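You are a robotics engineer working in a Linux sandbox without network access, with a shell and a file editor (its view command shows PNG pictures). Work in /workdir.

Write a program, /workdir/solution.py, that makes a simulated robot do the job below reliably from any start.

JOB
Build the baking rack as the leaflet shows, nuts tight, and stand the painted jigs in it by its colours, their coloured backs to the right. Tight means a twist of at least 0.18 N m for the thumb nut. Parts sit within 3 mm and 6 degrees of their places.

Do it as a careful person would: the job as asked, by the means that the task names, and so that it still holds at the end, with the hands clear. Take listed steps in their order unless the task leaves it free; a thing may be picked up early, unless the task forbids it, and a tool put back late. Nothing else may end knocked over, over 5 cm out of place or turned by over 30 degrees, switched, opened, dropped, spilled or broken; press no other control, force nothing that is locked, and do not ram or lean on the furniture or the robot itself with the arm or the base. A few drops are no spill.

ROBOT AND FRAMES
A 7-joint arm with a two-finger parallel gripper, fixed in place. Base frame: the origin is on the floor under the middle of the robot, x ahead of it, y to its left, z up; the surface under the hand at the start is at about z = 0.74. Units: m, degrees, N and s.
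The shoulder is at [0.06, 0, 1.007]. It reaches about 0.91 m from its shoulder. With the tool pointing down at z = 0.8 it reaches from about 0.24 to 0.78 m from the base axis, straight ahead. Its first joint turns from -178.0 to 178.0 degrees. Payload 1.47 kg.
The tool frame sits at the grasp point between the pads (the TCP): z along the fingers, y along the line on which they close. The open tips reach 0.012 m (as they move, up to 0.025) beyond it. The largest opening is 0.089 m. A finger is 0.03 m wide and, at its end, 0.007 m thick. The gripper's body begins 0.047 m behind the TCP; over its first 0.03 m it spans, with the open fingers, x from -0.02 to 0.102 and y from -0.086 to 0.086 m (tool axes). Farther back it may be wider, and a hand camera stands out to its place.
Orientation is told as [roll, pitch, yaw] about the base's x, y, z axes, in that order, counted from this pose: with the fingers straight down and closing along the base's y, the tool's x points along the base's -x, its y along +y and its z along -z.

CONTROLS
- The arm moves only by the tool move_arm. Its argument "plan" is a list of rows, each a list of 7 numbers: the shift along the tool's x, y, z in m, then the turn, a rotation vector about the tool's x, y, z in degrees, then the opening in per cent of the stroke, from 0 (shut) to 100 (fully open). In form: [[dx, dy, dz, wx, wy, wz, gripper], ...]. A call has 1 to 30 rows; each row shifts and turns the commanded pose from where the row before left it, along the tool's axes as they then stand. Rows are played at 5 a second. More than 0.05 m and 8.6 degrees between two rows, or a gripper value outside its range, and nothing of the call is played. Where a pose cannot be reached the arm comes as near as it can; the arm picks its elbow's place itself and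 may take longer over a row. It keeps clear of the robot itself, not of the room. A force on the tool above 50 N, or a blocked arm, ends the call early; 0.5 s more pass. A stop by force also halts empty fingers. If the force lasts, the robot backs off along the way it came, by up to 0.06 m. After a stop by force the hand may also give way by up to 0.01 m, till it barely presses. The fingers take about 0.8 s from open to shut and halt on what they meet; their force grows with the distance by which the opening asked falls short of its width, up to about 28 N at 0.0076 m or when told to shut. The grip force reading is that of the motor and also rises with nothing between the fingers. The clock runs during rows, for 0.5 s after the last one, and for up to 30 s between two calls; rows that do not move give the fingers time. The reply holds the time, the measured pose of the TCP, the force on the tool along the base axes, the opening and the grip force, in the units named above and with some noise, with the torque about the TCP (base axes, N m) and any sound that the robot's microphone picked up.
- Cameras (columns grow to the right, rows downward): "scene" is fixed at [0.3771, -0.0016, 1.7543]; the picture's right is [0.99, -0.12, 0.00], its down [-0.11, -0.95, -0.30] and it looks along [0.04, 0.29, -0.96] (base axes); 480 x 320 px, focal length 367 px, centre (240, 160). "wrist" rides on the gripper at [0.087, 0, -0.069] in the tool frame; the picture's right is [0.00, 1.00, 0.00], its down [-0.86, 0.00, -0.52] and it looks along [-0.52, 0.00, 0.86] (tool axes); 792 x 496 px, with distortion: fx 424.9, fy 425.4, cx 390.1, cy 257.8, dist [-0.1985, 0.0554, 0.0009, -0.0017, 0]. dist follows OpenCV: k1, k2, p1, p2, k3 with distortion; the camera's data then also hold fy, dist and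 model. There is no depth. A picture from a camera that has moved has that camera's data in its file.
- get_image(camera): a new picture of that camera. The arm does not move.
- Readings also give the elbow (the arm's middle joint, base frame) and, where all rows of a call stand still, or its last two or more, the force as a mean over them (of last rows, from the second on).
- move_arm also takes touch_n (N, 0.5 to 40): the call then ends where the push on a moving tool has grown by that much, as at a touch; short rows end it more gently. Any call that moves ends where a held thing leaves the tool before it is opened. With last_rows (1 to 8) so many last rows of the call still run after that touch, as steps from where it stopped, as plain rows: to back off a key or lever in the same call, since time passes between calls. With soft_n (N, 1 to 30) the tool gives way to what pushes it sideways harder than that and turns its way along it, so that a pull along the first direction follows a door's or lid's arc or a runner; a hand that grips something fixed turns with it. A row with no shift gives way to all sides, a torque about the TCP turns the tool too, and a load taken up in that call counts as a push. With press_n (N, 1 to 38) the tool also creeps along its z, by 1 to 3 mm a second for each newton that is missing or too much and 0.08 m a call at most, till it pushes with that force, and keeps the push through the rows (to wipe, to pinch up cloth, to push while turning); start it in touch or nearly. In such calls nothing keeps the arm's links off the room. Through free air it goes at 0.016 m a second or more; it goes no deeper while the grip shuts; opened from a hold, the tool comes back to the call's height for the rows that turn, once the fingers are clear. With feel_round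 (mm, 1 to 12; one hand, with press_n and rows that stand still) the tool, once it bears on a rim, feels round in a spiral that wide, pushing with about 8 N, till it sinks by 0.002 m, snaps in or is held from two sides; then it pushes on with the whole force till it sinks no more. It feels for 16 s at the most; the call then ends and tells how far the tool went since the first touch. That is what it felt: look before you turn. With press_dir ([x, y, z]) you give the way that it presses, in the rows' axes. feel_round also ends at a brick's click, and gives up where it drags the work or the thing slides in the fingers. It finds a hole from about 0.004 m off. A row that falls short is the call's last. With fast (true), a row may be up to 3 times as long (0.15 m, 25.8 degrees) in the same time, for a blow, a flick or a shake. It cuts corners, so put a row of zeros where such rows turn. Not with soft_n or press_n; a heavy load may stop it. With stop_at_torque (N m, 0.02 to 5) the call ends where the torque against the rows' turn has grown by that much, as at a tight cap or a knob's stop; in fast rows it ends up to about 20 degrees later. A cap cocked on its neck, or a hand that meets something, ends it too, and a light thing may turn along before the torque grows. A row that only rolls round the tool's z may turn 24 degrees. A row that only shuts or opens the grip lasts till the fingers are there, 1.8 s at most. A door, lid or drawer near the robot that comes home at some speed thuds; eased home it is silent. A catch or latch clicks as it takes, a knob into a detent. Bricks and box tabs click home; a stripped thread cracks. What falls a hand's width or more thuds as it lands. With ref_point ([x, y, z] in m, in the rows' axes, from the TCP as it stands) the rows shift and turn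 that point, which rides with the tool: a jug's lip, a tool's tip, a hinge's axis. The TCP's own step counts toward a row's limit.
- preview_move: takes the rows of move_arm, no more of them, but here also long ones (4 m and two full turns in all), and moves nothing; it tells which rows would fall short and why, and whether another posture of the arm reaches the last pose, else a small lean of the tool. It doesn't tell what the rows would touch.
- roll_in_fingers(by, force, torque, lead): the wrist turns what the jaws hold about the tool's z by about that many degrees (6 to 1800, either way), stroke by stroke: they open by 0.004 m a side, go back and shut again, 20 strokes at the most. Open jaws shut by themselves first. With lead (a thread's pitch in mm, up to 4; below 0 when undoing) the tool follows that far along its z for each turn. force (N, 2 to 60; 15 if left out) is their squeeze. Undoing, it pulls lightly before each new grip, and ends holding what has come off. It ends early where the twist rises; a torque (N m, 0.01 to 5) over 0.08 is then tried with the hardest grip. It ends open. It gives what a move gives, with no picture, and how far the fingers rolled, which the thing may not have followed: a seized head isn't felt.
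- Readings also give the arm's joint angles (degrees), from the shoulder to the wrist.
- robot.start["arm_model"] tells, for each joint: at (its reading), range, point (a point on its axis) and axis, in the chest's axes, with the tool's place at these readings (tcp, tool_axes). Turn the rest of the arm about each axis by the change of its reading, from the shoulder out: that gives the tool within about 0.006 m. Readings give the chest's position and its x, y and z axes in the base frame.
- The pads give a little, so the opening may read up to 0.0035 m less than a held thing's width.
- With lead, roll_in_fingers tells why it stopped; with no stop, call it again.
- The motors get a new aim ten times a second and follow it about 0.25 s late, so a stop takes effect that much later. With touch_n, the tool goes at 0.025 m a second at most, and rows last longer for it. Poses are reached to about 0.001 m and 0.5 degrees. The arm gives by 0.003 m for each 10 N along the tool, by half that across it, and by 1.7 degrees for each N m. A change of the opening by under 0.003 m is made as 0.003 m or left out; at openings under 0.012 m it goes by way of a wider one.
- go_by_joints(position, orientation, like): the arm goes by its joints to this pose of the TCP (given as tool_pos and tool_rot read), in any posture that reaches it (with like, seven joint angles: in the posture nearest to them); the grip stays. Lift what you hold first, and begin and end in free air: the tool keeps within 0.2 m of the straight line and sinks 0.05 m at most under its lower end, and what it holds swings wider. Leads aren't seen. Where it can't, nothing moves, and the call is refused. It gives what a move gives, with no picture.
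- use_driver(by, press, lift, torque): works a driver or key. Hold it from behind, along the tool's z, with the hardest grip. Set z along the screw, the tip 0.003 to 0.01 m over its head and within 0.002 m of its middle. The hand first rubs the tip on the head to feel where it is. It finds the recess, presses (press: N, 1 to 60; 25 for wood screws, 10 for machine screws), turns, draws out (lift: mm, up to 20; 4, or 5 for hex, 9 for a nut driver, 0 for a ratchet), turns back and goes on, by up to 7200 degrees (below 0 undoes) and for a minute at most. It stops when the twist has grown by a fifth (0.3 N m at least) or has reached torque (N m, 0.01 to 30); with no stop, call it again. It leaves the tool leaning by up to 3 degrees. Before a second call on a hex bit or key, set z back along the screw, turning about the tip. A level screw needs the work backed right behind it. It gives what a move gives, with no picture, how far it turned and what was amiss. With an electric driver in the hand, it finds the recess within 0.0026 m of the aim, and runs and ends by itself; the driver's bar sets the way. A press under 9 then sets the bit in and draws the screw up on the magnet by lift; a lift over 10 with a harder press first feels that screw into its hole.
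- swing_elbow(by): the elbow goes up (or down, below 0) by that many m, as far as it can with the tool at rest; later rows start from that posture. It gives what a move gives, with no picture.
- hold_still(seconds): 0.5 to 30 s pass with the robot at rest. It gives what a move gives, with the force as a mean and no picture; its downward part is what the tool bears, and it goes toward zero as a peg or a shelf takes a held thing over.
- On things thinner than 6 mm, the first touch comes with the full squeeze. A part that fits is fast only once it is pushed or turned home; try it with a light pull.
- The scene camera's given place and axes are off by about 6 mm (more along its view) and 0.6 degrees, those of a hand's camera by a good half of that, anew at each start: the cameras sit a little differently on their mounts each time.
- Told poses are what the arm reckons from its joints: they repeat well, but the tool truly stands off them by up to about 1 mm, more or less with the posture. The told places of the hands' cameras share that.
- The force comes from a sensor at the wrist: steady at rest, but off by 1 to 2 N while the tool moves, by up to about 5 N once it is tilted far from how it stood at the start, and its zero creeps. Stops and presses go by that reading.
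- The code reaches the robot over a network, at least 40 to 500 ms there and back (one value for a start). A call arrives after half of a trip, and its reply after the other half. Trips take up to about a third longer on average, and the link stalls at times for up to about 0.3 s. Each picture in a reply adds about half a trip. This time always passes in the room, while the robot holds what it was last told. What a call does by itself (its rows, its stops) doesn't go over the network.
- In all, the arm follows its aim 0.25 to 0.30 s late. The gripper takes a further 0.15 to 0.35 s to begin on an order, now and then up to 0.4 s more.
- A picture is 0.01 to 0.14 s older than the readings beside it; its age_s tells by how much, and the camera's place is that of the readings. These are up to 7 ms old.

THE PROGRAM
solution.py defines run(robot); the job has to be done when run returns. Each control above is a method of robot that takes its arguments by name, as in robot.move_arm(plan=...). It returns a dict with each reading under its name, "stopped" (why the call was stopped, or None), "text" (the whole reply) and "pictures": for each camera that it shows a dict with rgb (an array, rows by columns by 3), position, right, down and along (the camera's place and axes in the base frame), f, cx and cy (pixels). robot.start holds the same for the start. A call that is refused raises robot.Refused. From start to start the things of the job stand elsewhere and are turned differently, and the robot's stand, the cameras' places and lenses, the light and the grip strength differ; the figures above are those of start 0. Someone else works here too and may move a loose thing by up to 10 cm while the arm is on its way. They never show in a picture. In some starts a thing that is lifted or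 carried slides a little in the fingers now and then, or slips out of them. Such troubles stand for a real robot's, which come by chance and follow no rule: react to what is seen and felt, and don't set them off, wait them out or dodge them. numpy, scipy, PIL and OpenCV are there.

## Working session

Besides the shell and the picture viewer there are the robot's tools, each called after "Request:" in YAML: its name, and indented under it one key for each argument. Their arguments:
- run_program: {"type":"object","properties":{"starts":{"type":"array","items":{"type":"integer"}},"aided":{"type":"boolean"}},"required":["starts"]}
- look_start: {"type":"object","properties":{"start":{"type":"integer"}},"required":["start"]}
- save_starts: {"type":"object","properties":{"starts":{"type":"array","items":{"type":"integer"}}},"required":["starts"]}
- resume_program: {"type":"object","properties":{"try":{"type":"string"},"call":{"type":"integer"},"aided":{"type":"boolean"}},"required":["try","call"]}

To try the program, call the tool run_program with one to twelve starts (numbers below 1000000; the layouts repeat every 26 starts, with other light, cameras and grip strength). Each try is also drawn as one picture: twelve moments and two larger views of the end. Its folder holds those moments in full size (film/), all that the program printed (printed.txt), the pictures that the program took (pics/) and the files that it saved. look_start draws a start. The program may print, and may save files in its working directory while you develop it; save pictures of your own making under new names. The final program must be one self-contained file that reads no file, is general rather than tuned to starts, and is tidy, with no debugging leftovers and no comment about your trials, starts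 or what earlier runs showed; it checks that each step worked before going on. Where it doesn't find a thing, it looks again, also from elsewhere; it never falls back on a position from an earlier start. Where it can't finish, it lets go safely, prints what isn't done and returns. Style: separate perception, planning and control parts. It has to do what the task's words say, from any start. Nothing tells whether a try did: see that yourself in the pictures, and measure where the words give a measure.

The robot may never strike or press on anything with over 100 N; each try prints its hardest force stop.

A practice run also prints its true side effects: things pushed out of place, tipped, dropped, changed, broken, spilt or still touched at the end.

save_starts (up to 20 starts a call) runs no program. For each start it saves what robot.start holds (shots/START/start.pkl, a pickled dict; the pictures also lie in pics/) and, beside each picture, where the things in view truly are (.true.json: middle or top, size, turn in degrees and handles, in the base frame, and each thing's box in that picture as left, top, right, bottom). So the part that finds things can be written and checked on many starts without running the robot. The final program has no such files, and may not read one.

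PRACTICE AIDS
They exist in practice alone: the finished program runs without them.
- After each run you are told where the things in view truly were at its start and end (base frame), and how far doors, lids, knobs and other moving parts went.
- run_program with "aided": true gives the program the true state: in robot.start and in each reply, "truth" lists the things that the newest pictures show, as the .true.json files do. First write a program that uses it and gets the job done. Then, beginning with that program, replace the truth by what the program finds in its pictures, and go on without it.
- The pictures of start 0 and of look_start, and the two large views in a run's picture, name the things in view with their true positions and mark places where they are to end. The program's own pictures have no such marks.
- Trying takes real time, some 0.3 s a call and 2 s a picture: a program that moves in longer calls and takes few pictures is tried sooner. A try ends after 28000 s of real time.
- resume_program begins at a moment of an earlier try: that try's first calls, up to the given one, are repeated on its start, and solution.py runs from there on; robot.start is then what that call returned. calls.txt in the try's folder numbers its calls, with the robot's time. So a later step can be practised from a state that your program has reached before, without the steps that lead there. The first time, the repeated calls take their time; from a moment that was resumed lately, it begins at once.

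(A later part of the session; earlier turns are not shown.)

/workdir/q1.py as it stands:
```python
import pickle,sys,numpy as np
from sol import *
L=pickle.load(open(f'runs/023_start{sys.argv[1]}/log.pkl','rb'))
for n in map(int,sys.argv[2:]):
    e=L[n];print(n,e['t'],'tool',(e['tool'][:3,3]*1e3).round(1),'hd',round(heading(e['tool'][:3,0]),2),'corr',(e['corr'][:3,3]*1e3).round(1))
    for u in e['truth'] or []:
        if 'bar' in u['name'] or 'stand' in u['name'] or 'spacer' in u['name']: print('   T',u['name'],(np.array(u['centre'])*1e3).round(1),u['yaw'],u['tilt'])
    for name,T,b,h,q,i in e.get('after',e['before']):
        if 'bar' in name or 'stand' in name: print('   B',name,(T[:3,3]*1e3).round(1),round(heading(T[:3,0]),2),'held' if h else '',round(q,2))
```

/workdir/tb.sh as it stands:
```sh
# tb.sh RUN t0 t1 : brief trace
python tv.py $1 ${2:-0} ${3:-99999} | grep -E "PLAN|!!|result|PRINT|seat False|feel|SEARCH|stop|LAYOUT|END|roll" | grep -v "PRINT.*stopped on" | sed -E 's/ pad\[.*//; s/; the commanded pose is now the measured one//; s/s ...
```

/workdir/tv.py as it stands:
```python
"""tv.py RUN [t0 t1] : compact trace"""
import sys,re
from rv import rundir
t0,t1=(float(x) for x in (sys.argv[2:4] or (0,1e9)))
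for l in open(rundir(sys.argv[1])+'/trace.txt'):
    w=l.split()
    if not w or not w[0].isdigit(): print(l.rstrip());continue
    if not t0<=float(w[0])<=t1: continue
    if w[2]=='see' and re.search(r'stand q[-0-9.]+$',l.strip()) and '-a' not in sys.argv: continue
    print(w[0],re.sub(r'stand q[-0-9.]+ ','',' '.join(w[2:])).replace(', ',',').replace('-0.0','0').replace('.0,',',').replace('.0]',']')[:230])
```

View /workdir/runs/023_start145/film.png

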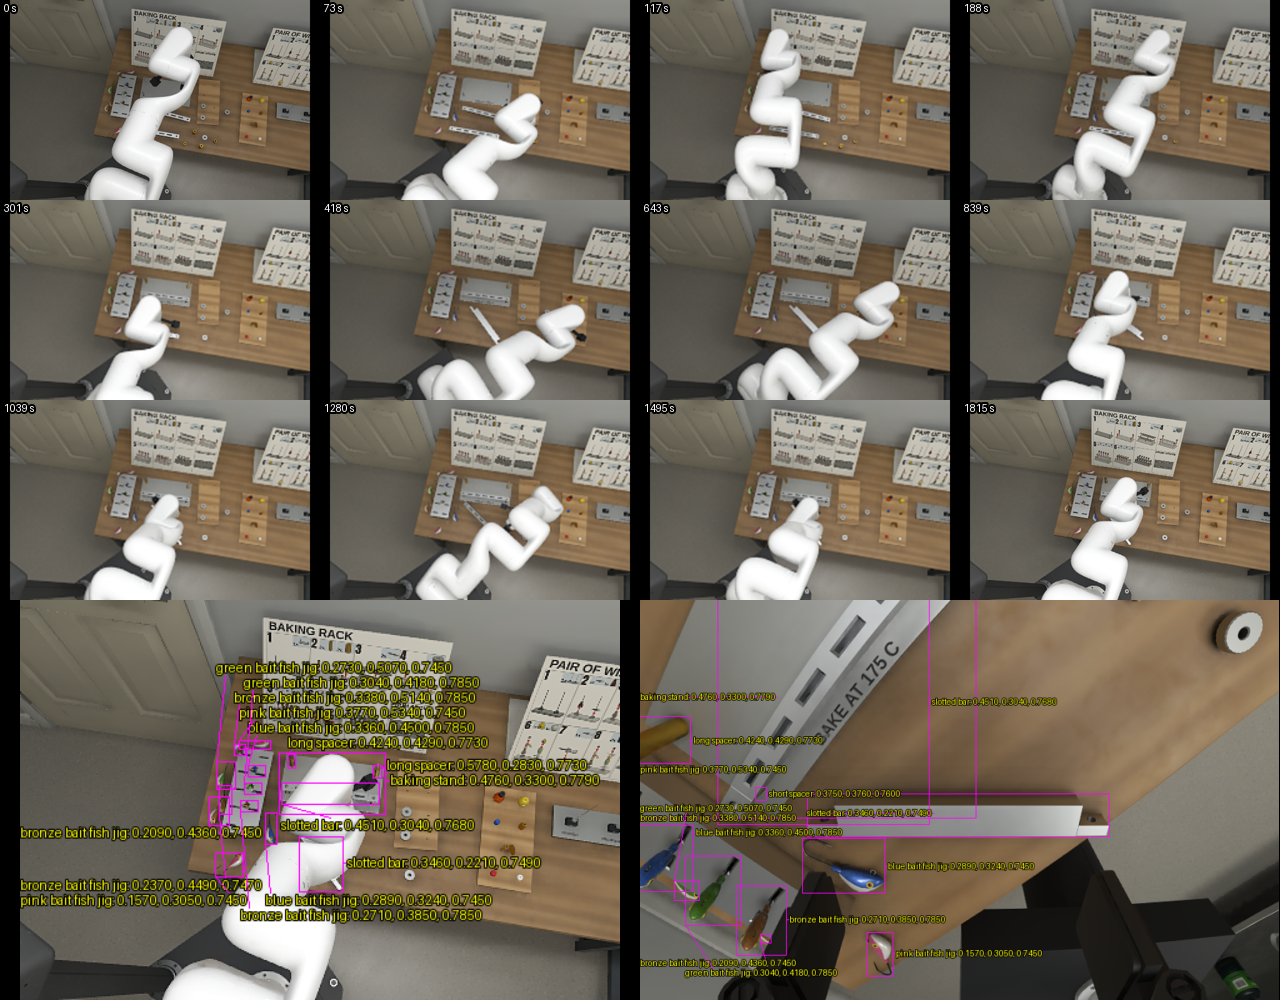

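```bash
cd /workdir; cat src/55_grasps.py; python q1.py 145 84 85 86 | grep -vE "spacer|stand"
```

```text
# ======================================================================================
# Planning: grasps, transfers and drags
# ======================================================================================

# Where the part's point may lie on the pads: across them and back from their tips, in millimetres.
PAD_POINTS = np.array([(0, 12), (0, 8), (0, 6.2), (0, 5), (0, 4)] + [
    (side * across, back) for across, back in ((6, 8), (9, 5.5), (10.5, 4.3), (11.6, 3.3), (8, 3.5))
    for side in (1, -1)])

# How much more than a part's width the fingers open, the room around them in millimetres, the cost.
FINGER_ROOM = ((4.5 * MM, 0, 2.2), (9 * MM, 0, 0.7), (9 * MM, 3, 0.0))


@dataclass
class Grasp:
    hold: np.ndarray          # the tool's pose in the frame of the part
    width: float              # of the part between the pads
    cost: float = 0.0
    square: bool = False      # along the part's axis, which passes through the TCP
    family: tuple = ()        # grasps of one family differ only by a symmetry of the part
    carried: np.ndarray = None    # the hold once the part has settled between the shut fingers

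    def __post_init__(self):
        if self.carried is None:
            self.carried = self.hold


def is_upright(thing):
    return thing.pose[2, 2] > 0.9


def settled(thing, hold):
    """The hold after the fingers have shut. A lying jig spins so that its back goes down; a round
    part is reckoned to be turned so that the fingers close along its x."""
    if thing.shape is JIG:
        return on_facet(hold, 1 if thing.pose[2, 1] > 0 else -1) if by_the_edges(hold) else hold
    return hold if thing.shape in BARS else pose(rot(Z, -heading(hold[:3, 1]))) @ hold


def pinches(thing):
    """The ways to pinch a part: its point between the pads, the line on which they close, the
    direction of the fingers at no lean, its width there, and a name."""
    shape, up = thing.shape, thing.pose[2, :3]
    if shape in BARS:
        height, width = (19, BAR_WIDTH) if shape is BAR else (12, BAR_HEIGHT)
        return [(np.array([x, 0, height]) * MM, side * Y, -Z, width * MM, (x, side))
                for x in (0, 15, -15, 30, -30, 45, -45) for side in (1, -1)]
    if shape is JIG:
        ways = []
        for name, point, across, ahead, width in (
                ("flanks", JIG_HEAD, Y, -JIG_IN_SLOT[2, :3], JIG_THICKNESS * MM),
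                ("edges", JIG_EDGES[:3, 3], JIG_EDGES[:3, 0], -JIG_EDGES[:3, 2], 21.5 * MM)):
            if abs(across @ up) < 0.6 and not is_upright(thing):
                across = unit(across - (across @ up) * up)
            along = axes_from(across, ahead)[:, 0]
            ways += [(point, side * across, along, width, (name, side)) for side in (1, -1)]
        return ways
    first = heading(up) + 90 if abs(up[2]) < 0.9999 else 0
    if shape is NUT:
        points, width = [(2.7 if up[2] > -0.9 else 1.0, -1)], NUT_WIDTH
    else:
        heights = (8.5, 6, 0) if shape is SHORT_SPACER else (17, 8, 0)
        points, width = [(end * height, -end) for height in heights for end in (1, -1)], SPACER_WIDTH
    return [(height * MM * Z, direction(first + turn), way * Z, width * MM, (height, way))
            for height, way in points for turn in range(0, 360, 15)]


def tilt_cost(drop):
    """The cost of a hand whose fingers point down by this share of their length."""
    tilt = np.degrees(np.arccos(np.clip(drop, -1, 1)))
    return np.where(tilt < 93, 0.6 * (tilt / 45) ** 2, np.inf)


def all_grasps(thing, terrain):
    """The grasps of a part at which the fingertips have room."""
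    grasps = []
    across, back = PAD_POINTS.T
    pad_costs = 0.25 * np.maximum(0, 8 - np.minimum(back, 15 - abs(across))) + 0.03 * abs(across) - 0.02 * back
    leans = (0,) if thing.shape in BARS else range(-165, 181, 15) if thing.shape is NUT else range(-105, 106, 15)
    for point, closing, ahead, width, name in pinches(thing):
        slope = np.degrees(abs(np.arcsin(np.clip(thing.pose[2, :3] @ closing, -1, 1))))
        if slope > 40:
            continue
        spots = np.column_stack([across * MM, 0 * across, fingertip(width) - back * MM])
        cost = slope / 15 + (abs(point[0]) / 0.02 if thing.shape in BARS else 0)
        cost += 3 * (name[0] == "edges" and is_upright(thing))    # it may spin either way in the fingers
        for lean in leans:
            along = rot(closing, lean) @ ahead
            drop = -thing.pose[2, :3] @ along
            if drop < 0.1:
                continue
            holds = np.tile(pose(np.column_stack([np.cross(closing, along), closing, along])), (len(spots), 1, 1))
            holds[:, :3, 3] = point - spots @ holds[0, :3, :3].T
            gaps = terrain.gaps(thing.pose @ holds, hand_between(width, width).corners, terrain.fine)
            costs = pad_costs + cost + tilt_cost(drop)
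            spin = settled(thing, holds[0]) @ inverse(holds[0])
            grasps += [Grasp(holds[k], width, costs[k], lean == 0 and across[k] == 0, (name, lean, k),
                             spin @ holds[k]) for k in np.flatnonzero(gaps > 0)]
    return grasps


def way_out(tool):
    """The direction nearest to straight up in which the open fingers slide off a part."""
    return unit(Z - tool[:3, 1] * tool[2, 1])


@dataclass
class Goal:
    """A pose for a part. It begins to go onto its studs or into its slot `depth` above that pose."""
    offset: np.ndarray        # the pose, in the frame of the base if there is one
    cost: float = 0.0
    base: Thing = None        # what it goes onto or into, other than the table
    depth: float = 0.0
    final: bool = False
    settling: np.ndarray = field(default_factory=pose)    # how the part moves on once it is let go

    @property
    def pose(self):
        return self.base.pose @ self.offset if self.base else self.offset


@dataclass
class Transfer:
    part: Thing
    grasp: Grasp
    pick: Station
    goal: Goal
    place: Station
    cost: float
    choices: list             # the goals from which the goal was chosen


@dataclass
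class Slide:
    """The hand slides a thing over the table: in a grasp, or else under the shut fingers."""
    part: Thing
    grasp: Grasp
    pick: Station
    end: np.ndarray           # the tool's pose at the end
    cost: float


@dataclass
class Roll:
    """The hand takes a fallen bar by an ear and rolls it over its lower edge until it tips upright."""
    part: Thing
    grasp: Grasp
    pick: Station
    way: list                 # the tool's poses
    cost: float

    ANGLE, LIFT = 70, 0.014


@dataclass
class Tightening:
    """The hand grips a nut that is already on its stud, and runs it down."""
    part: Thing
    grasp: Grasp
    pick: Station
    goal: Goal
    cost: float = 0.0


class SlideMap:
    """The ways along which a part can be dragged. It turns only where something swings its tail round."""

    CELL, HALF, TURNS = 0.005, 38, np.arange(-105, 106, 15)

    def __init__(self, part, terrain, on_table, workable):
        self.centre, ground = part.centre, terrain.height_at(part.centre)
        steps = np.arange(-self.HALF, self.HALF + 1) * self.CELL
        self.shifts = np.dstack([*np.meshgrid(steps, steps), np.zeros((len(steps),) * 2)])
        skin = part.skin[np.argsort(part.skin[:, 2])]
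        skin = skin[np.unique(np.round(skin[:, :2] / (3 * MM)), axis=0, return_index=True)[1]]
        spots = self.centre + self.shifts
        self.hits = hits = np.array([
            (terrain.height_at(spots[:, :, None] + (skin - self.centre) @ rot(Z, turn).T)
             > np.maximum(skin[:, 2], ground) + MM).sum(axis=2) for turn in self.TURNS])
        nodes = np.arange(hits.size).reshape(hits.shape)
        self.start = nodes[len(self.TURNS) // 2, self.HALF, self.HALF]
        step_up = terrain.height_at(spots) - ground
        passable = ((hits <= hits.flat[self.start] + 1) & (step_up < 3 * MM) & (step_up > -0.015)
                    & (on_table(spots) | (np.linalg.norm(self.shifts, axis=2) < 0.02) & ~on_table(self.centre)))
        free = passable.any(axis=0)
        free[free] = workable(self.shifts[free])
        free[self.HALF, self.HALF] = True
        passable &= free
        froms, links = nodes[1:-1, 1:-1, 1:-1].ravel(), []
        for down, right, swing in itertools.product((-1, 0, 1), repeat=3):
            ahead = froms + down * len(steps) + right
            tos = ahead + swing * len(steps) ** 2
            usable = passable.flat[tos] & ((swing == 0) | (hits.flat[ahead] > hits.flat[tos] + 1)
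                                           & (hits.flat[ahead] > hits.flat[froms]) & (part.shape is JIG))
            efforts = np.hypot(down, right) * self.CELL * (15 + 3 * hits.flat[tos]) + 0.4 * abs(swing) + 1e-6
            links.append((efforts[usable], froms[usable], tos[usable]))
        efforts, froms, tos = map(np.concatenate, zip(*links))
        self.efforts, self.before = dijkstra(csr_matrix((efforts, (froms, tos)), (hits.size,) * 2),
                                             indices=self.start, return_predecessors=True)

    def ends(self, count):
        """Some of the nodes at which the part lies free, the nearest first."""
        _, rows, columns = np.indices(self.hits.shape)
        efforts = np.where((self.hits == 0) & (rows % 2 == 0) & (columns % 2 == 0),
                           self.efforts.reshape(self.hits.shape), np.inf).ravel()
        nodes = np.argsort(efforts)[:count]
        return nodes[np.isfinite(efforts[nodes])]

    def shift(self, node):
        return self.shifts[np.unravel_index(node, self.hits.shape)[1:]]

    def motion(self, node):
        turn = self.TURNS[node // self.hits[0].size]
        return pose(rot(Z, turn), self.centre + self.shift(node)) @ pose(p=-self.centre)

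    def first_leg(self, node):
        """The longest straight shift that keeps close to the way to this node."""
        way = [node]
        while way[-1] != self.start:
            way.append(self.before[way[-1]])
        way = self.shift(np.array(way))
        return next(end for k, end in enumerate(way)
                    if np.linalg.norm(np.cross(way[k:], unit(end)), axis=1).max() < 6 * MM)


class Planner:
    """Plans how to move one part among the other things."""

    def __init__(self, kinematics, part, others, table):
        self.part = part
        self.reach = Reach(kinematics, others, table)
        self.terrain = self.reach.terrain

    def grasps(self):
        grasps = all_grasps(self.part, self.terrain)
        for grasp in grasps:
            grasp.cost += self.tried(self.part.pose @ grasp.hold)
        return grasps

    def tried(self, tool):
        """The cost of coming at the part once more in a way that has failed."""
        return sum(1.5 * (np.abs(tool - failed)[:3, :3].max() < 0.2) for failed in self.part.failed_picks)

    def room(self, tools, width):
        """For each pose of the tool: the cost of its want of room, and how far the fingers open."""
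        costs, openings = np.full(len(tools), np.inf), np.zeros(len(tools))
        left = np.arange(len(tools))
        for play, margin, cost in FINGER_ROOM:
            left = left[self.terrain.clears(tools[left], hand_between(width, width + play, margin))]
            costs[left], openings[left] = cost, width + play
        return costs, openings

    def loaded_hand(self, grasp):
        return hand_between(grasp.width, grasp.width).holding(apply(inverse(grasp.carried), self.part.shape.skin))

    def station(self, tool, grasp, limit=np.inf):
        """The station at which the fingers take or leave the part, if it costs less than `limit`."""
        (cost,), (opening,) = self.room(tool[None], grasp.width)
        if cost >= limit or not self.reach.kinematics.postures_near(tool):
            return None
        station = self.reach.station(tool, self.loaded_hand(grasp))
        if station:
            station.cost, station.opening = station.cost + cost, opening
        return station if station and station.cost < limit else None

    def square_pick(self, limit):
        """A grasp along the part's axis that costs less than `limit`, and its station; else None."""
        for grasp in sorted(self.grasps, key=lambda grasp: grasp.cost):
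            if grasp.square and (station := self.station(self.part.pose @ grasp.hold, grasp, limit - grasp.cost)):
                return grasp, station
        return None

    def easy_to_take(self):
        """Whether the part stands upright with room for a plain grasp from above."""
        rising = self.part.pose[2, 2]
        return (rising if self.part.shape in (NUT, JIG) else abs(rising)) > 0.98 and self.square_pick(1.5)

    def placing(self, grasp, goals, limit=np.inf):
        """The best of the goals for the part in this grasp, and its station; None if none will do."""
        tools = np.array([goal.pose for goal in goals]).reshape(-1, 4, 4) @ grasp.carried
        costs = [goal.cost for goal in goals] + tilt_cost(-tools[:, 2, 2]) + 3 * np.abs(tools[:, 2, 1])
        usable = np.flatnonzero(costs < limit)
        usable = usable[self.terrain.gaps(tools[usable], hand_between(grasp.width, grasp.width).corners,
                                          self.terrain.fine) > 0]
        best, count = None, 0
        for k in usable[np.argsort(costs[usable], kind="stable")]:
            if costs[k] >= limit - 0.1 or count >= 12:
                break
            station = self.station(tools[k], grasp, limit - costs[k])
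            if station:
                station.cost += costs[k]
                best, limit = (goals[k], station), station.cost
            count += best is not None
        return best

    def transfer(self, goals, square=False, limit=12.0):
        """The cheapest transfer to one of the goals; None if none costs less than `limit`."""
        grasps = [grasp for grasp in self.grasps if grasp.square or not square]
        if not grasps or not goals:
            return None
        kinds = np.unique(np.round([[*goal.pose[2, :3], goal.cost] for goal in goals], 2), axis=0)
        drops = -np.array([grasp.carried[:3, 2] for grasp in grasps]) @ kinds[:, :3].T
        rest = (tilt_cost(drops) + kinds[:, 3]).min(axis=1)
        best, placings, count = None, {}, 0
        for k in np.argsort(rest + [grasp.cost for grasp in grasps], kind="stable"):
            grasp = grasps[k]
            if grasp.cost + rest[k] >= limit - 0.15 or count >= 40:
                break
            if grasp.family in placings:
                rest[k] = placings[grasp.family][1].cost if placings[grasp.family] else np.inf
            if grasp.cost + rest[k] >= limit:
                continue
            pick = self.station(self.part.pose @ grasp.hold, grasp, limit - grasp.cost - rest[k])
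            if not pick:
                continue
            if grasp.family not in placings:
                placings[grasp.family] = self.placing(grasp, goals, limit - grasp.cost)
            count += best is not None
            if placings[grasp.family]:
                goal, place = placings[grasp.family]
                if grasp.cost + pick.cost + place.cost < limit:
                    limit = grasp.cost + pick.cost + place.cost
                    best = Transfer(self.part, grasp, pick, goal, place, limit, goals)
        return best

    def roll(self, place):
        """The best roll of a fallen bar that lies at this place; None if there is no room for one."""
        edge, width = place @ pose(p=-BAR_HEIGHT / 2 * MM * Y), EAR_THICKNESS * MM
        landing = edge @ pose(p=-BAR_WIDTH / 2 * MM * Y)
        if place[2, 2] < 0.98 or self.terrain.gaps(landing[None], BAR.skin[::7], self.terrain.coarse)[0] < -2 * MM:
            return None
        hand, rolls = hand_between(width, width + 9 * MM), []
        for end, side in itertools.product((1, -1), repeat=2):
            hold = pose(axes_from(-Z, side * X), np.array([end * 111, 9, 30]) * MM)
            way = [shifted(edge @ pose(rot(X, share * Roll.ANGLE)) @ inverse(edge) @ place @ hold,
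                           share ** 2 * Roll.LIFT * Z) for share in np.linspace(0, 1, 8)]
            way_back = way[-1] @ pose(p=-0.03 * Z)
            if self.terrain.clears(np.array([*way, way_back]), hand).all():
                pick = self.reach.station(way[0], hand)
                if pick and self.reach.follows(pick, way_back, hand):
                    pick.opening = width + 9 * MM
                    cost = pick.cost + self.tried(way[0]) + min(self.reach.kinematics.postures_near(way_back),
                                                                default=(9,), key=lambda option: option[0])[0]
                    rolls.append(Roll(self.part, Grasp(hold, width), pick, way, cost))
        return min(rolls, key=lambda roll: roll.cost, default=None)

    def presses(self):
        """The poses in which the shut fingers bear on the top of the part, their costs and, where
        they bear with an edge, its direction."""
        skin = self.part.skin
        near = skin[np.linalg.norm((skin - self.part.centre)[:, :2], axis=1) < 8 * MM]
        top = near[near[:, 2] > near[:, 2].max() - 0.4 * MM].mean(axis=0)
        bearings = [(np.eye(3), (x, y), 0.08 * abs(x) + 0.15 * abs(y), 0 * X)
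                    for x in (0, 6, -6, 10, -10) for y in (0, 3, -3)]
        for lean in (15, -15, 30, -30, 45, -45):
            side = np.sign(lean)
            bearings += [(rot(Y, lean), (-15 * side, 0), 0.5 + abs(lean) / 60, Y),
                         (rot(X, lean), (0, 7.6 * side), 0.7 + abs(lean) / 60, X)]
        tools, costs, edges = [], [], []
        for (lean, spot, cost, edge), yaw in itertools.product(bearings, range(0, 360, 15)):
            axes = rot(Z, yaw) @ TOOL_DOWN @ lean
            tools.append(pose(axes, top - axes @ (spot[0] * MM, spot[1] * MM, fingertip(0))))
            costs.append(cost + self.tried(tools[-1]))
            edges.append(axes @ edge)
        return np.array(tools), np.array(costs), np.array(edges)

    def backed(self, tools, direction):
        """The presses, set back so that the part, which lags in a drag, stays under the fingers."""
        back = 5 + 3.5 * direction @ self.part.pose[:3, 2] if self.part.shape is JIG else 3
        return pose(p=-back * MM * direction) @ tools

    def can_press(self, tools):
        usable = self.reach.overstretch(tools) < 0.02
        usable[usable] = self.terrain.clears(tools[usable], hand_between(0, 0))
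        return usable

    def workable(self, tools, shifts):
        """For each shift of the part, whether one of the presses has room there."""
        left = np.arange(len(shifts))
        for tool in tools:
            moved = np.tile(tool, (len(left), 1, 1))
            moved[:, :3, 3] += shifts[left]
            left = left[~self.can_press(moved)]
        return ~np.isin(np.arange(len(shifts)), left)

    def awkwardness(self, motions):
        """How hard the part is to pinch after each of the motions."""
        bare = all_grasps(self.part, Terrain([], self.terrain.height_at(self.part.centre), np.zeros(3)))
        if not bare:
            bare = [Grasp(inverse(self.part.pose) @ pose(TOOL_DOWN, self.part.centre + 0.03 * Z), 0.03)]
        samples = {grasp.family[:2]: grasp for grasp in sorted(bare, key=lambda grasp: -grasp.cost)}
        costs = []
        for grasp in sorted(samples.values(), key=lambda grasp: grasp.cost)[:14]:
            tools = motions @ self.part.pose @ grasp.hold
            costs.append(np.minimum(self.room(tools, grasp.width)[0], 6) + 100 * self.reach.overstretch(tools))
        return np.min(costs, axis=0) + 2 * np.minimum(costs, 2).mean(axis=0)

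    def drag(self, on_table):
        """The next straight drag on the best way to where the part is easier to pinch, or None."""
        presses, press_costs, edges = self.presses()
        usable = self.can_press(presses)
        if not usable.any():
            return None
        samples = np.vstack([presses[usable][::usable.sum() // 12 + 1], presses[::7]])
        slides = SlideMap(self.part, self.terrain, on_table, functools.partial(self.workable, samples))
        ends = slides.ends(1500)
        here, *there = self.awkwardness(np.array([np.eye(4), *map(slides.motion, ends)]))
        costs = np.where(np.array(there) < here - 0.5, there + slides.efforts[ends], np.inf)
        best, legs = None, []
        for k in np.argsort(costs)[:400]:
            limit = best.cost if best else np.inf
            leg = slides.first_leg(ends[k]) if costs[k] < limit else 0 * Z
            if leg.any() and all(distance(leg, other) > 0.012 for other in legs):
                legs.append(leg)
                totals = costs[k] + press_costs + 1.2 * np.abs(edges @ unit(leg))
                best = self.drag_along(leg, np.vstack([self.backed(presses, unit(leg)), presses]),
                                       np.concatenate([totals, totals + 2]), limit) or best
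        return best

    def drag_along(self, leg, tools, costs, limit):
        """The best drag along the leg, or part of it, with one of the presses."""
        hand, best = hand_between(0, 0), None
        usable = costs < limit
        usable[usable] = self.can_press(tools[usable])
        if not usable.any():
            return None
        tools, costs = tools[usable], costs[usable]
        left, shares = np.arange(len(tools)), np.zeros(len(tools))
        for share in np.linspace(0, 1, int(np.linalg.norm(leg) / 0.006) + 2)[1:]:
            left = left[self.terrain.clears(pose(p=share * leg) @ tools[left], hand)]
            shares[left] = share
        costs += 4 * (1 - shares) + ~self.terrain.clears(tools, hand_between(0, 0, 3))
        costs[(shares < 1) & (shares * np.linalg.norm(leg) < 0.02)] = np.inf
        for press in np.argsort(costs)[:40]:
            if costs[press] >= limit:
                break
            station, end = self.reach.station(tools[press], hand), shifted(tools[press], shares[press] * leg)
            if station and costs[press] + station.cost < limit and self.reach.follows(station, end, hand):
                limit = costs[press] + station.cost
                best = Slide(self.part, None, station, end, limit)
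        return best
84 439.8 tool [368.7  80.4 910. ] hd 90.02 corr [-2.6 -1.8 -6. ]
   T slotted bar [376. 191. 749.] -90.0 90
   T slotted bar [451. 304. 768.] -44.0 0
   B bar [451.8 304.6 754.1] 136.36  0.6
   B fallen bar [377.3 191.4 740.3] 89.9  0.79
85 446.5 tool [368.   80.5 807.5] hd 90.01 corr [-2.6 -1.8 -6. ]
   T slotted bar [376. 191. 749.] -90.0 90
   T slotted bar [451. 304. 768.] -44.0 0
   B bar [451.8 304.6 754.1] 136.36  0.6
   B fallen bar [377.4 191.1 740.3] 89.78  0.92
86 465.1 tool [423.3 217.2 901.9] hd 30.1 corr [-2.6 -1.8 -6. ]
   T slotted bar [401. 188. 749.] -77.0 90
   T slotted bar [451. 304. 768.] -44.0 0
   B bar [452.  304.5 754.3] 136.34  0.6
   B fallen bar [401.7 188.1 740.3] 102.8  0.95
```

```bash
cd /workdir; grep -n -i -B1 -A12 "^BAR\b\|^FALLEN_BAR\|def bar\|^BARS" src/20_shapes.py | head -90; grep -n "BAR_" src/20_shapes.py | head; ls runs/023_start145/film; sed -n 1,140p src/50_reach.py
```

```text
306-NUT, JIG, FALLEN_BAR = Nut(), make_jig(), make_fallen_bar()
307:BARS = (BAR, FALLEN_BAR)
308-SMALL_PARTS = (LONG_SPACER, SHORT_SPACER, NUT, JIG)
309-GOOD_FIT = 0.35                                   # the least quality of a fit that counts as found
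310-
311-
312-def resting_turns(shape):
313-    """The ways in which a small part can come to rest on a level top."""
314-    if shape is JIG:
315-        return [rot(X, side * 93) @ rot(Z, -side * spin) for side in (1, -1) for spin in (0, FACET_ANGLE)]
316-    return [rot(X, tilt) for tilt in ((0, 46, 90, 180) if shape is NUT else (0, 90))]
317-
318-
319-@dataclass(eq=False)
6:(FLOOR, TABLE, WOOD, PAPER, PLATE, HOLDER_TOP, BAR_TOP, FLANK, HOLE, STUD, BRASS, BRASS_END, KNURL,
10:BRIGHT_METAL = HOLDER_TOP | BAR_TOP
15:BAR_HEIGHT, EAR_THICKNESS, BAR_WIDTH = 28, 10, 18
16:BAR_SLOTS = (-72, -36, 0, 36, 72)
179:    shape = Shape("bar").block(118, 9.1, BAR_HEIGHT - EAR_THICKNESS, BAR_HEIGHT, BRIGHT_METAL)
180:    shape.block(92.5, 9.1, 0, BAR_HEIGHT - EAR_THICKNESS, 0)
182:        shape.patch(circle(3.45, BAR_HEIGHT, (x, 0), 12), BRIGHT_METAL, hole=True)
183:    for x in BAR_SLOTS:
184:        shape.patch(rectangle(12, 2.9, BAR_HEIGHT, (x, 0)), BRIGHT_METAL, hole=True)
00_0s.png
01_73s.png
02_117s.png
03_188s.png
04_301s.png
05_418s.png
06_643s.png
07_839s.png
08_1039s.png
09_1280s.png
10_1495s.png
11_1815s.png
# ======================================================================================
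# Planning: where the arm can be
# ======================================================================================

FULL_OPENING = 0.0888
WRIST_SETBACK, WRIST_OFFSET = 0.247, 0.076        # of the wrist: behind the TCP, and from the tool's axis
EASY_REACH = 0.688                                # from the shoulder, for a hand that points straight down


class Kinematics:
    """The arm's joints, from the model that the robot gives. All methods take many postures."""

    FREE = [0, 1, 3, 4, 5, 6]                     # the third joint is chosen, not solved for

    def __init__(self, start):
        model = start["arm_model"]
        chest = pose(np.array(start["chest axes"]).T, start["chest position"])
        self.home, self.limits = np.array(model["at"]), np.array(model["range"])
        self.points = apply(chest, model["point"])
        self.axes = unit(model["axis"]) @ chest[:3, :3].T
        self.tool = chest @ pose(axes_from(model["tool_axes"][2], model["tool_axes"][0]), model["tcp"])
        self.shoulder = self.points[1]
        self.known_postures = {}
        self.refused = []                         # postures that the arm did not get to
        self.span = distance(self.points[1], self.points[3]) + distance(self.points[3], self.points[5])

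    def forward(self, postures):
        """The tool's poses, and a point on each joint's axis and its direction."""
        angles = np.radians(postures - self.home)[..., None, None]
        skews = np.cross(np.eye(3), self.axes[:, None])
        steps = np.tile(np.eye(4), (len(postures), 7, 1, 1))
        steps[..., :3, :3] += np.sin(angles) * skews + (1 - np.cos(angles)) * (skews @ skews)
        steps[..., :3, 3] = self.points - (steps[..., :3, :3] @ self.points[..., None])[..., 0]
        for k in range(1, 7):
            steps[:, k] = steps[:, k - 1] @ steps[:, k]
        points = (steps[..., :3, :3] @ self.points[..., None])[..., 0] + steps[..., :3, 3]
        return steps[:, 6] @ self.tool, points, (steps[..., :3, :3] @ self.axes[..., None])[..., 0]

    def solve(self, target, seeds, rounds=22):
        """The postures near the seeds that put the tool on the target, and which of them do."""
        postures = np.array(seeds, float)
        for _ in range(rounds):
            tools, points, axes = self.forward(postures)
            turn = target[:3, :3] @ tools[:, :3, :3].transpose(0, 2, 1)
            angle = np.arccos(np.clip((np.einsum("nii->n", turn) - 1) / 2, -1, 1))
            turn = unit((turn - turn.transpose(0, 2, 1))[:, (2, 0, 1), (1, 2, 0)]) * angle[:, None]
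            error = np.hstack([target[:3, 3] - tools[:, :3, 3], 0.25 * turn])
            slopes = np.dstack([np.cross(axes, tools[:, None, :3, 3] - points), 0.25 * axes])[:, self.FREE]
            if np.abs(error).max() < 0.02 * MM:
                break
            step = np.linalg.solve(slopes @ slopes.transpose(0, 2, 1) + 1e-4 * np.eye(6),
                                   slopes @ error[..., None])[..., 0]
            step *= np.minimum(1, 0.5 / (np.abs(step).max(axis=1, keepdims=True) + 1e-9))
            postures[:, self.FREE] += np.degrees(step)
            postures = (postures + 180) % 360 - 180
        valid = (np.linalg.norm(error, axis=1) < 0.5 * MM) & (self.slack(postures).min(axis=1) > 3)
        return postures, valid

    def slack(self, postures):
        return np.minimum(postures - self.limits[:, 0], self.limits[:, 1] - postures)

    def tool_at(self, posture):
        return self.forward(posture[None])[0][0]

    def postures_near(self, target):
        """As `postures`, but for any target close to this one."""
        key = (*np.round(target[:3, :3] * 8).ravel(), *np.round(target[:3, 3] / 0.025))
        if key not in self.known_postures:
            self.known_postures[key] = self.postures(target)[:4]
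        return self.known_postures[key]

    def postures(self, target, swivels=(0, 30, -30, 60, -60)):
        """Postures that reach the target, each with a cost, the easiest first."""
        if distance(apply(target, -WRIST_SETBACK * Z), self.shoulder) > self.span + WRIST_OFFSET:
            return []
        bearing = heading(target[:3, 3] - self.shoulder)
        seeds = [(bearing - swivel / 2, 15, swivel, 95, roll, bend, spin)
                 for swivel in swivels
                 for roll, bend in ((0, 70), (80, 60), (-80, 60), (0, -30)) for spin in (-90, 90)]
        postures, valid = self.solve(target, seeds)
        postures = postures[valid][np.unique(np.round(postures[valid] / 3), axis=0, return_index=True)[1]]
        costs = ((postures[:, 2] / 60) ** 2 + (postures[:, 4] / 90) ** 2 + (postures[:, 6] / 200) ** 2
                 + (np.maximum(0, 1 - self.slack(postures) / 25) ** 2).sum(axis=1) * 3
                 + np.maximum(0, 1 - postures[:, 3] / 45) * 3 + np.maximum(0, postures[:, 3] - 148) / 12
                 + (postures[:, 1] < -60) * 2)
        return [(costs[k], postures[k]) for k in np.argsort(costs)]

    def undersides(self, postures):
        """Points on the underside of the links beyond the upper arm."""
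        _, points, axes = self.forward(postures)
        elbow, wrist = points[:, 3], points[:, 5]
        balls = [elbow + share * (wrist - elbow) for share in (0, 0.2, 0.4)]
        balls += [wrist - back * axes[:, 4] for back in (0.05, 0.1, 0.16, 0.22)]
        balls += [wrist + side * axes[:, 5] for side in (-0.025, 0.025)]
        ball = np.vstack([circle(60, 0, count=10), circle(44, -44, count=8), [(0, 0, -62)]]) * MM
        return (np.stack(balls, axis=1)[:, :, None] + ball).reshape(-1, 3)


def block_points(blocks, spacing):
    """Points all over blocks that are given by their x, y and z ranges in millimetres."""
    points = []
    for ranges in np.reshape(blocks, (-1, 3, 2)):
        steps = [np.linspace(low, high, int(abs(high - low) / spacing) + 2) for low, high in ranges]
        grid = np.stack(np.meshgrid(*steps), axis=-1).reshape(-1, 3)
        points.append(grid[(grid[..., None] == ranges).any(axis=(1, 2))] * MM)
    return np.vstack(points)


@dataclass
class Hand:
    """Points on the hand, in the tool's frame: close together on the fingers, fewer on the rest."""
    corners: np.ndarray
    fingers: np.ndarray
    rest: np.ndarray

    def holding(self, points):
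        return Hand(self.corners, self.fingers, np.vstack([self.rest, thinned(points, 8 * MM)]))

    def lowest(self, tool):
        return min(apply(tool, points)[:, 2].min() for points in (self.corners, self.rest))


@functools.lru_cache(64)
def hand_between(narrow, wide, margin=0):
    """The hand with its fingers anywhere between two openings, `margin` millimetres stouter."""
    inner, outer = narrow / 2 / MM, wide / 2 / MM + margin
    tip, root = fingertip(narrow) / MM, fingertip(wide) / MM
    rest = [(-23, 23, -52, 52, -80, -36), (-38, 38, -52, 52, -150, -72),                 # body
            (-57, -30, -19, 19, -112, -73), (-43, 43, -43, 43, -292, -145),
            (76, 112, -22, 22, -94, -56), (32, 92, -19, 19, -125, -87),                  # camera
            (-18, 18, -outer - 45, outer + 45, -90, root - 53)]                          # linkage
    pads, fingers = [], []
    for side in (1, -1):
        pads.append((-15 - margin, 15 + margin, side * inner, side * (outer + 7.6), root - 38, tip))
        fingers += [(-11 - margin, 11 + margin, side * (inner + 7), side * (outer + 13), root - 38, root - 14),
                    (-19 - margin, 19 + margin, side * (inner + 2), side * (outer + 25), root - 56, root - 35)]
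    return Hand(block_points(pads + fingers, 100),
                np.vstack([block_points(pads, 3.5), block_points(fingers, 6)]), block_points(rest, 14))
```

```bash
cd /workdir; W=130 bash tb.sh 23_137 | grep -v "^[0-9]* result.*misfit 0\.[0-6]" | cut -c1-125
```

```text
76 PLAN 4 rear left spacer :: bronze jig@[-152,-69.8,6.6] up05 q0.57 drag51/10.7
126 PLAN 4 rear left spacer :: bronze jig@[-113.6,-99.8,7] up06 q0.63 H18>74/5.8 (('edges',-1),75)
199 seat False [6.7,2.5,21.4] [-0.5,0.6,0.5]
201 PRINT the bronze jig would not go into its place
238 !! transfer Stale
246 PLAN 4 rear left spacer :: short spacer@[12,87.4,12.1] up1.00 q0.74 F15>15/0.2 ((8.5,-1),15)
298 PLAN 3 rear left spacer :: long spacer@[216.8,19.1,36.8] up1.00 q0.67 F15>15/0.2 ((8,-1),15)
351 PLAN 2 rear right spacer :: long spacer@[218.6,-194.6,24.9] up1.00 q0.71 F15>15/-0.1 ((17,-1),15)
406 PLAN 1 front right spacer :: short spacer@[288.8,45.5,12] up1.00 q0.87 F30>30/2.5 ((8.5,-1),30)
460 PLAN 2 rear bar :: bar@[-30,-160.1,0.2] up1.00 q0.94 F1>1/0.0 ((0,1),0)
512 PLAN 1 rear bar :: bar@[0,-36,14] up1.00 q0.70 pull42/0.0
548 PLAN 1 rear bar :: bar@[0,-36,14] up1.00 q0.70 pull7/0.0
582 PLAN 1 rear bar :: bar@[10.8,-194.6,0.6] up1.00 q0.76 F1>1/0.1 ((0,1),0)
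595 !! approach Stale
604 PLAN 1 rear bar :: bar@[5.6,-108.1,-0.3] up1.00 q0.95 F1>1/0.1 ((0,1),0)
646 feel dz-14.1 it sank and bears again,or is held from two sides
653 feel dz-5.9 it sank and bears again,or is held from two sides
665 PLAN 4 rear left nut :: nut@[216.9,23,19.4] up1.00 q0.75 F1>1/-0.2 ((2.7,-1),0)
761 roll 1060.0 dz-2.4 None
821 roll 900.0 dz-1.9 None
856 roll 237.0 dz-1.3 the twist at the wrist rose to the torque asked for
867 PLAN 3 rear right nut :: nut@[187.3,-130.5,7.5] up1.00 q0.55 F1>1/-0.2 ((2.7,-1),0)
968 roll 1080.0 dz-1.3 None
1030 roll 890.0 dz-2.2 None
1074 roll 207.0 dz-1.4 the twist at the wrist rose to the torque asked for
1085 PLAN 2 front left nut :: bar@[0,-36,14] up1.00 q0.70 pull6/0.0
1116 PLAN 2 front left nut :: nut@[276.9,-16.6,19] up1.00 q0.80 F1>1/0 ((2.7,-1),0)
1216 roll 1070.0 dz-1.7 None
1276 roll 900.0 dz-1.9 None
1310 roll 221.0 dz-0.9 the twist at the wrist rose to the torque asked for
1322 PLAN 1 front right nut :: nut@[298.7,-135.1,7.2] up1.00 q0.68 F1>1/-0.1 ((2.7,-1),0)
1423 roll 1080.0 dz-2.7 None
1484 roll 910.0 dz-2.8 None
1520 roll 237.0 dz0.0 the twist at the wrist rose to the torque asked for
1530 PLAN 5 rear jig 1 :: blue jig@[-202.6,-15.9,66.5] up0.99 q0.38 F1>3/0.2 (('flanks',1),0)
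1581 PLAN 4 rear jig 2 :: pink jig@[-211.2,28.6,67] up0.99 q0.64 F15>15/3.1 (('edges',1),15)
1652 seat False [-6.2,-3.8,24.6] [-0.4,0.7,0.7]
1654 PRINT the pink jig would not go into its place
1686 !! transfer Stale
1696 PLAN 4 rear jig 2 :: bronze jig@[-236.7,-71,66.3] up0.99 q0.51 F3>3/0.3 (('flanks',1),0)
1748 PLAN 3 rear jig 3 :: pink jig@[37.3,-203.8,5.4] up02 q0.69 H31>59/4.9 (('edges',-1),60)
1810 PLAN 3 rear jig 3 :: pink jig@[-154.2,-103.8,65.9] up0.99 q0.37 F3>3/0.3 (('flanks',-1),0)
1872 PLAN 3 rear jig 3 :: pink jig@[-7.3,35.5,105] up1.00 q0.32 F3>12/0.2 (('flanks',1),-15)
1920 PLAN 2 rear jig 4 :: bronze jig@[126.1,-122,5.1] up00 q0.32 S16>74/5.9 (('edges',-1),75)
1979 PLAN 2 rear jig 4 :: bronze jig@[50.8,37,104.3] up0.99 q0.33 F1>3/0.2 (('flanks',1),0)
1988 !! approach Stale
1998 PLAN 2 rear jig 4 :: bronze jig@[49.3,37.1,104.5] up0.99 q0.18 F3>3/0.3 (('flanks',1),0)
2013 !! approach Stale
2024 PLAN 2 rear jig 4 :: bronze jig@[49.4,36.9,104.1] up0.99 q0.35 F2>3/0.3 (('flanks',1),0)
2107 seat False [-5.2,-1.3,14] [1.8,3.2,8.1]
2109 PRINT the bronze jig would not go into its place
2140 !! transfer Stale
2150 PLAN 2 rear jig 4 :: bronze jig@[-88.6,-168.3,5.1] up0.01 q0.75 S15>74/5.7 (('edges',-1),75)
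2207 PLAN 2 rear jig 4 :: bronze jig@[50.4,36.8,104.3] up0.99 q0.20 F1>3/0.2 (('flanks',1),0)
2273 PLAN 1 rear jig 5 :: blue jig@[-132.6,-254.5,5.8] up0.01 q0.65 H30>59/6.8 (('edges',-1),60)
2336 PLAN 1 rear jig 5 :: blue jig@[-155,-101.3,65] up0.99 q0.33 F1>3/0.1 (('flanks',-1),0)
2399 PLAN 5 front jig 1 :: green jig@[-192.8,-63.2,65.5] up0.99 q0.74 F1>3/0.1 (('flanks',1),0)
2451 PLAN 4 front jig 1 :: pink jig@[-205.9,-217.9,5.3] up0.00 q0.63 H61>29/5.5 (('edges',1),-30)
2530 PLAN 4 front jig 1 :: pink jig@[-174.7,-152.4,65.2] up0.99 q0.44 F1>3/0.1 (('flanks',1),0)
2553 stop move_arm the held thing left the tool
2553 !! transfer Trouble the pink jig slipped out of the fingers
2553 PRINT the pink jig slipped out of the fingers
2564 PLAN 4 front jig 1 :: pink jig@[-130.9,-51.4,11.1] up0.23 q0.29 drag39/9.6
2587 !! drag Trouble the fingers did not come to bear on the pink jig
2587 PRINT the fingers did not come to bear on the pink jig
2602 PLAN 4 front jig 1 :: pink jig@[-130.3,-51.8,11.1] up0.23 q0.31 drag39/10.1
2626 !! drag Trouble the fingers did not come to bear on the pink jig
2626 PRINT the fingers did not come to bear on the pink jig
2642 PLAN 4 front jig 1 :: pink jig@[-130.2,-51.7,11] up0.23 q0.30 drag39/10.6
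2666 !! drag Trouble the fingers did not come to bear on the pink jig
2666 PRINT the fingers did not come to bear on the pink jig
2679 PLAN 4 front jig 1 :: pink jig@[-134.8,-52.8,7.2] up0.13 q0.58 drag71/13.0
2720 PLAN 4 front jig 1 :: bronze jig@[-258.9,-119.2,4.9] up0.03 q0.80 H13>74/6.8 (('edges',-1),75)
2797 PLAN 4 front jig 1 :: bronze jig@[-154.7,-101.1,66.5] up0.99 q0.47 F1>3/0.1 (('flanks',-1),0)
2860 PLAN 3 front jig 1 :: bronze jig@[-294,44.4,4.9] up00 q0.52 H15>74/7.8 (('edges',-1),75)
2943 PLAN 3 front jig 1 :: bronze jig@[-154.4,-102.4,66.3] up0.99 q0.40 F3>3/0.3 (('flanks',1),0)
2946 !! approach Stale
2952 PLAN 3 front jig 1 :: bronze jig@[-154.7,-102,66.5] up0.99 q0.41 F3>3/0.4 (('flanks',1),0)
2958 !! approach Stale
2964 PLAN 3 front jig 1 :: bronze jig@[-154.8,-102.1,66.6] up0.99 q0.39 F3>3/0.4 (('flanks',1),0)
3041 PLAN 2 front jig 3 :: green jig@[-254.8,-82.7,5.2] up0.02 q0.66 drag50/10.3
3087 PLAN 2 front jig 3 :: pink jig@[-136.4,-54.9,5.1] up09 q0.62 drag49/13.1
3127 PLAN 2 front jig 3 :: green jig@[-273.1,-115.2,6.5] up0.04 q0.60 H28>59/5.2 (('edges',-1),60)
3234 seat False [3,5.5,23.9] [-1.1,0.2,1.2]
3236 PRINT the green jig would not go into its place
3271 !! transfer Stale
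3278 PLAN 2 front jig 3 :: green jig@[-50.3,-160.3,4.9] up00 q0.60 H31>59/4.6 (('edges',-1),60)
3339 PLAN 2 front jig 3 :: green jig@[-163.6,-56.8,65.1] up0.99 q0.26 F1>3/0.1 (('flanks',-1),0)
3394 result [22.3,-35.9,76.8] q0.45 misfit 0.72
3394 PLAN 1 front jig 3 :: pink jig@[-127.8,-95.9,5.1] up-0.11 q0.65 drag60/10.7
3432 PLAN 1 front jig 3 :: pink jig@[-102.3,-136,4.8] up06 q0.68 H63>29/5.2 (('edges',1),-30)
3496 PLAN 1 front jig 3 :: pink jig@[-174,-153.5,65.7] up0.99 q0.50 F2>3/0.3 (('flanks',1),0)
3502 END
```

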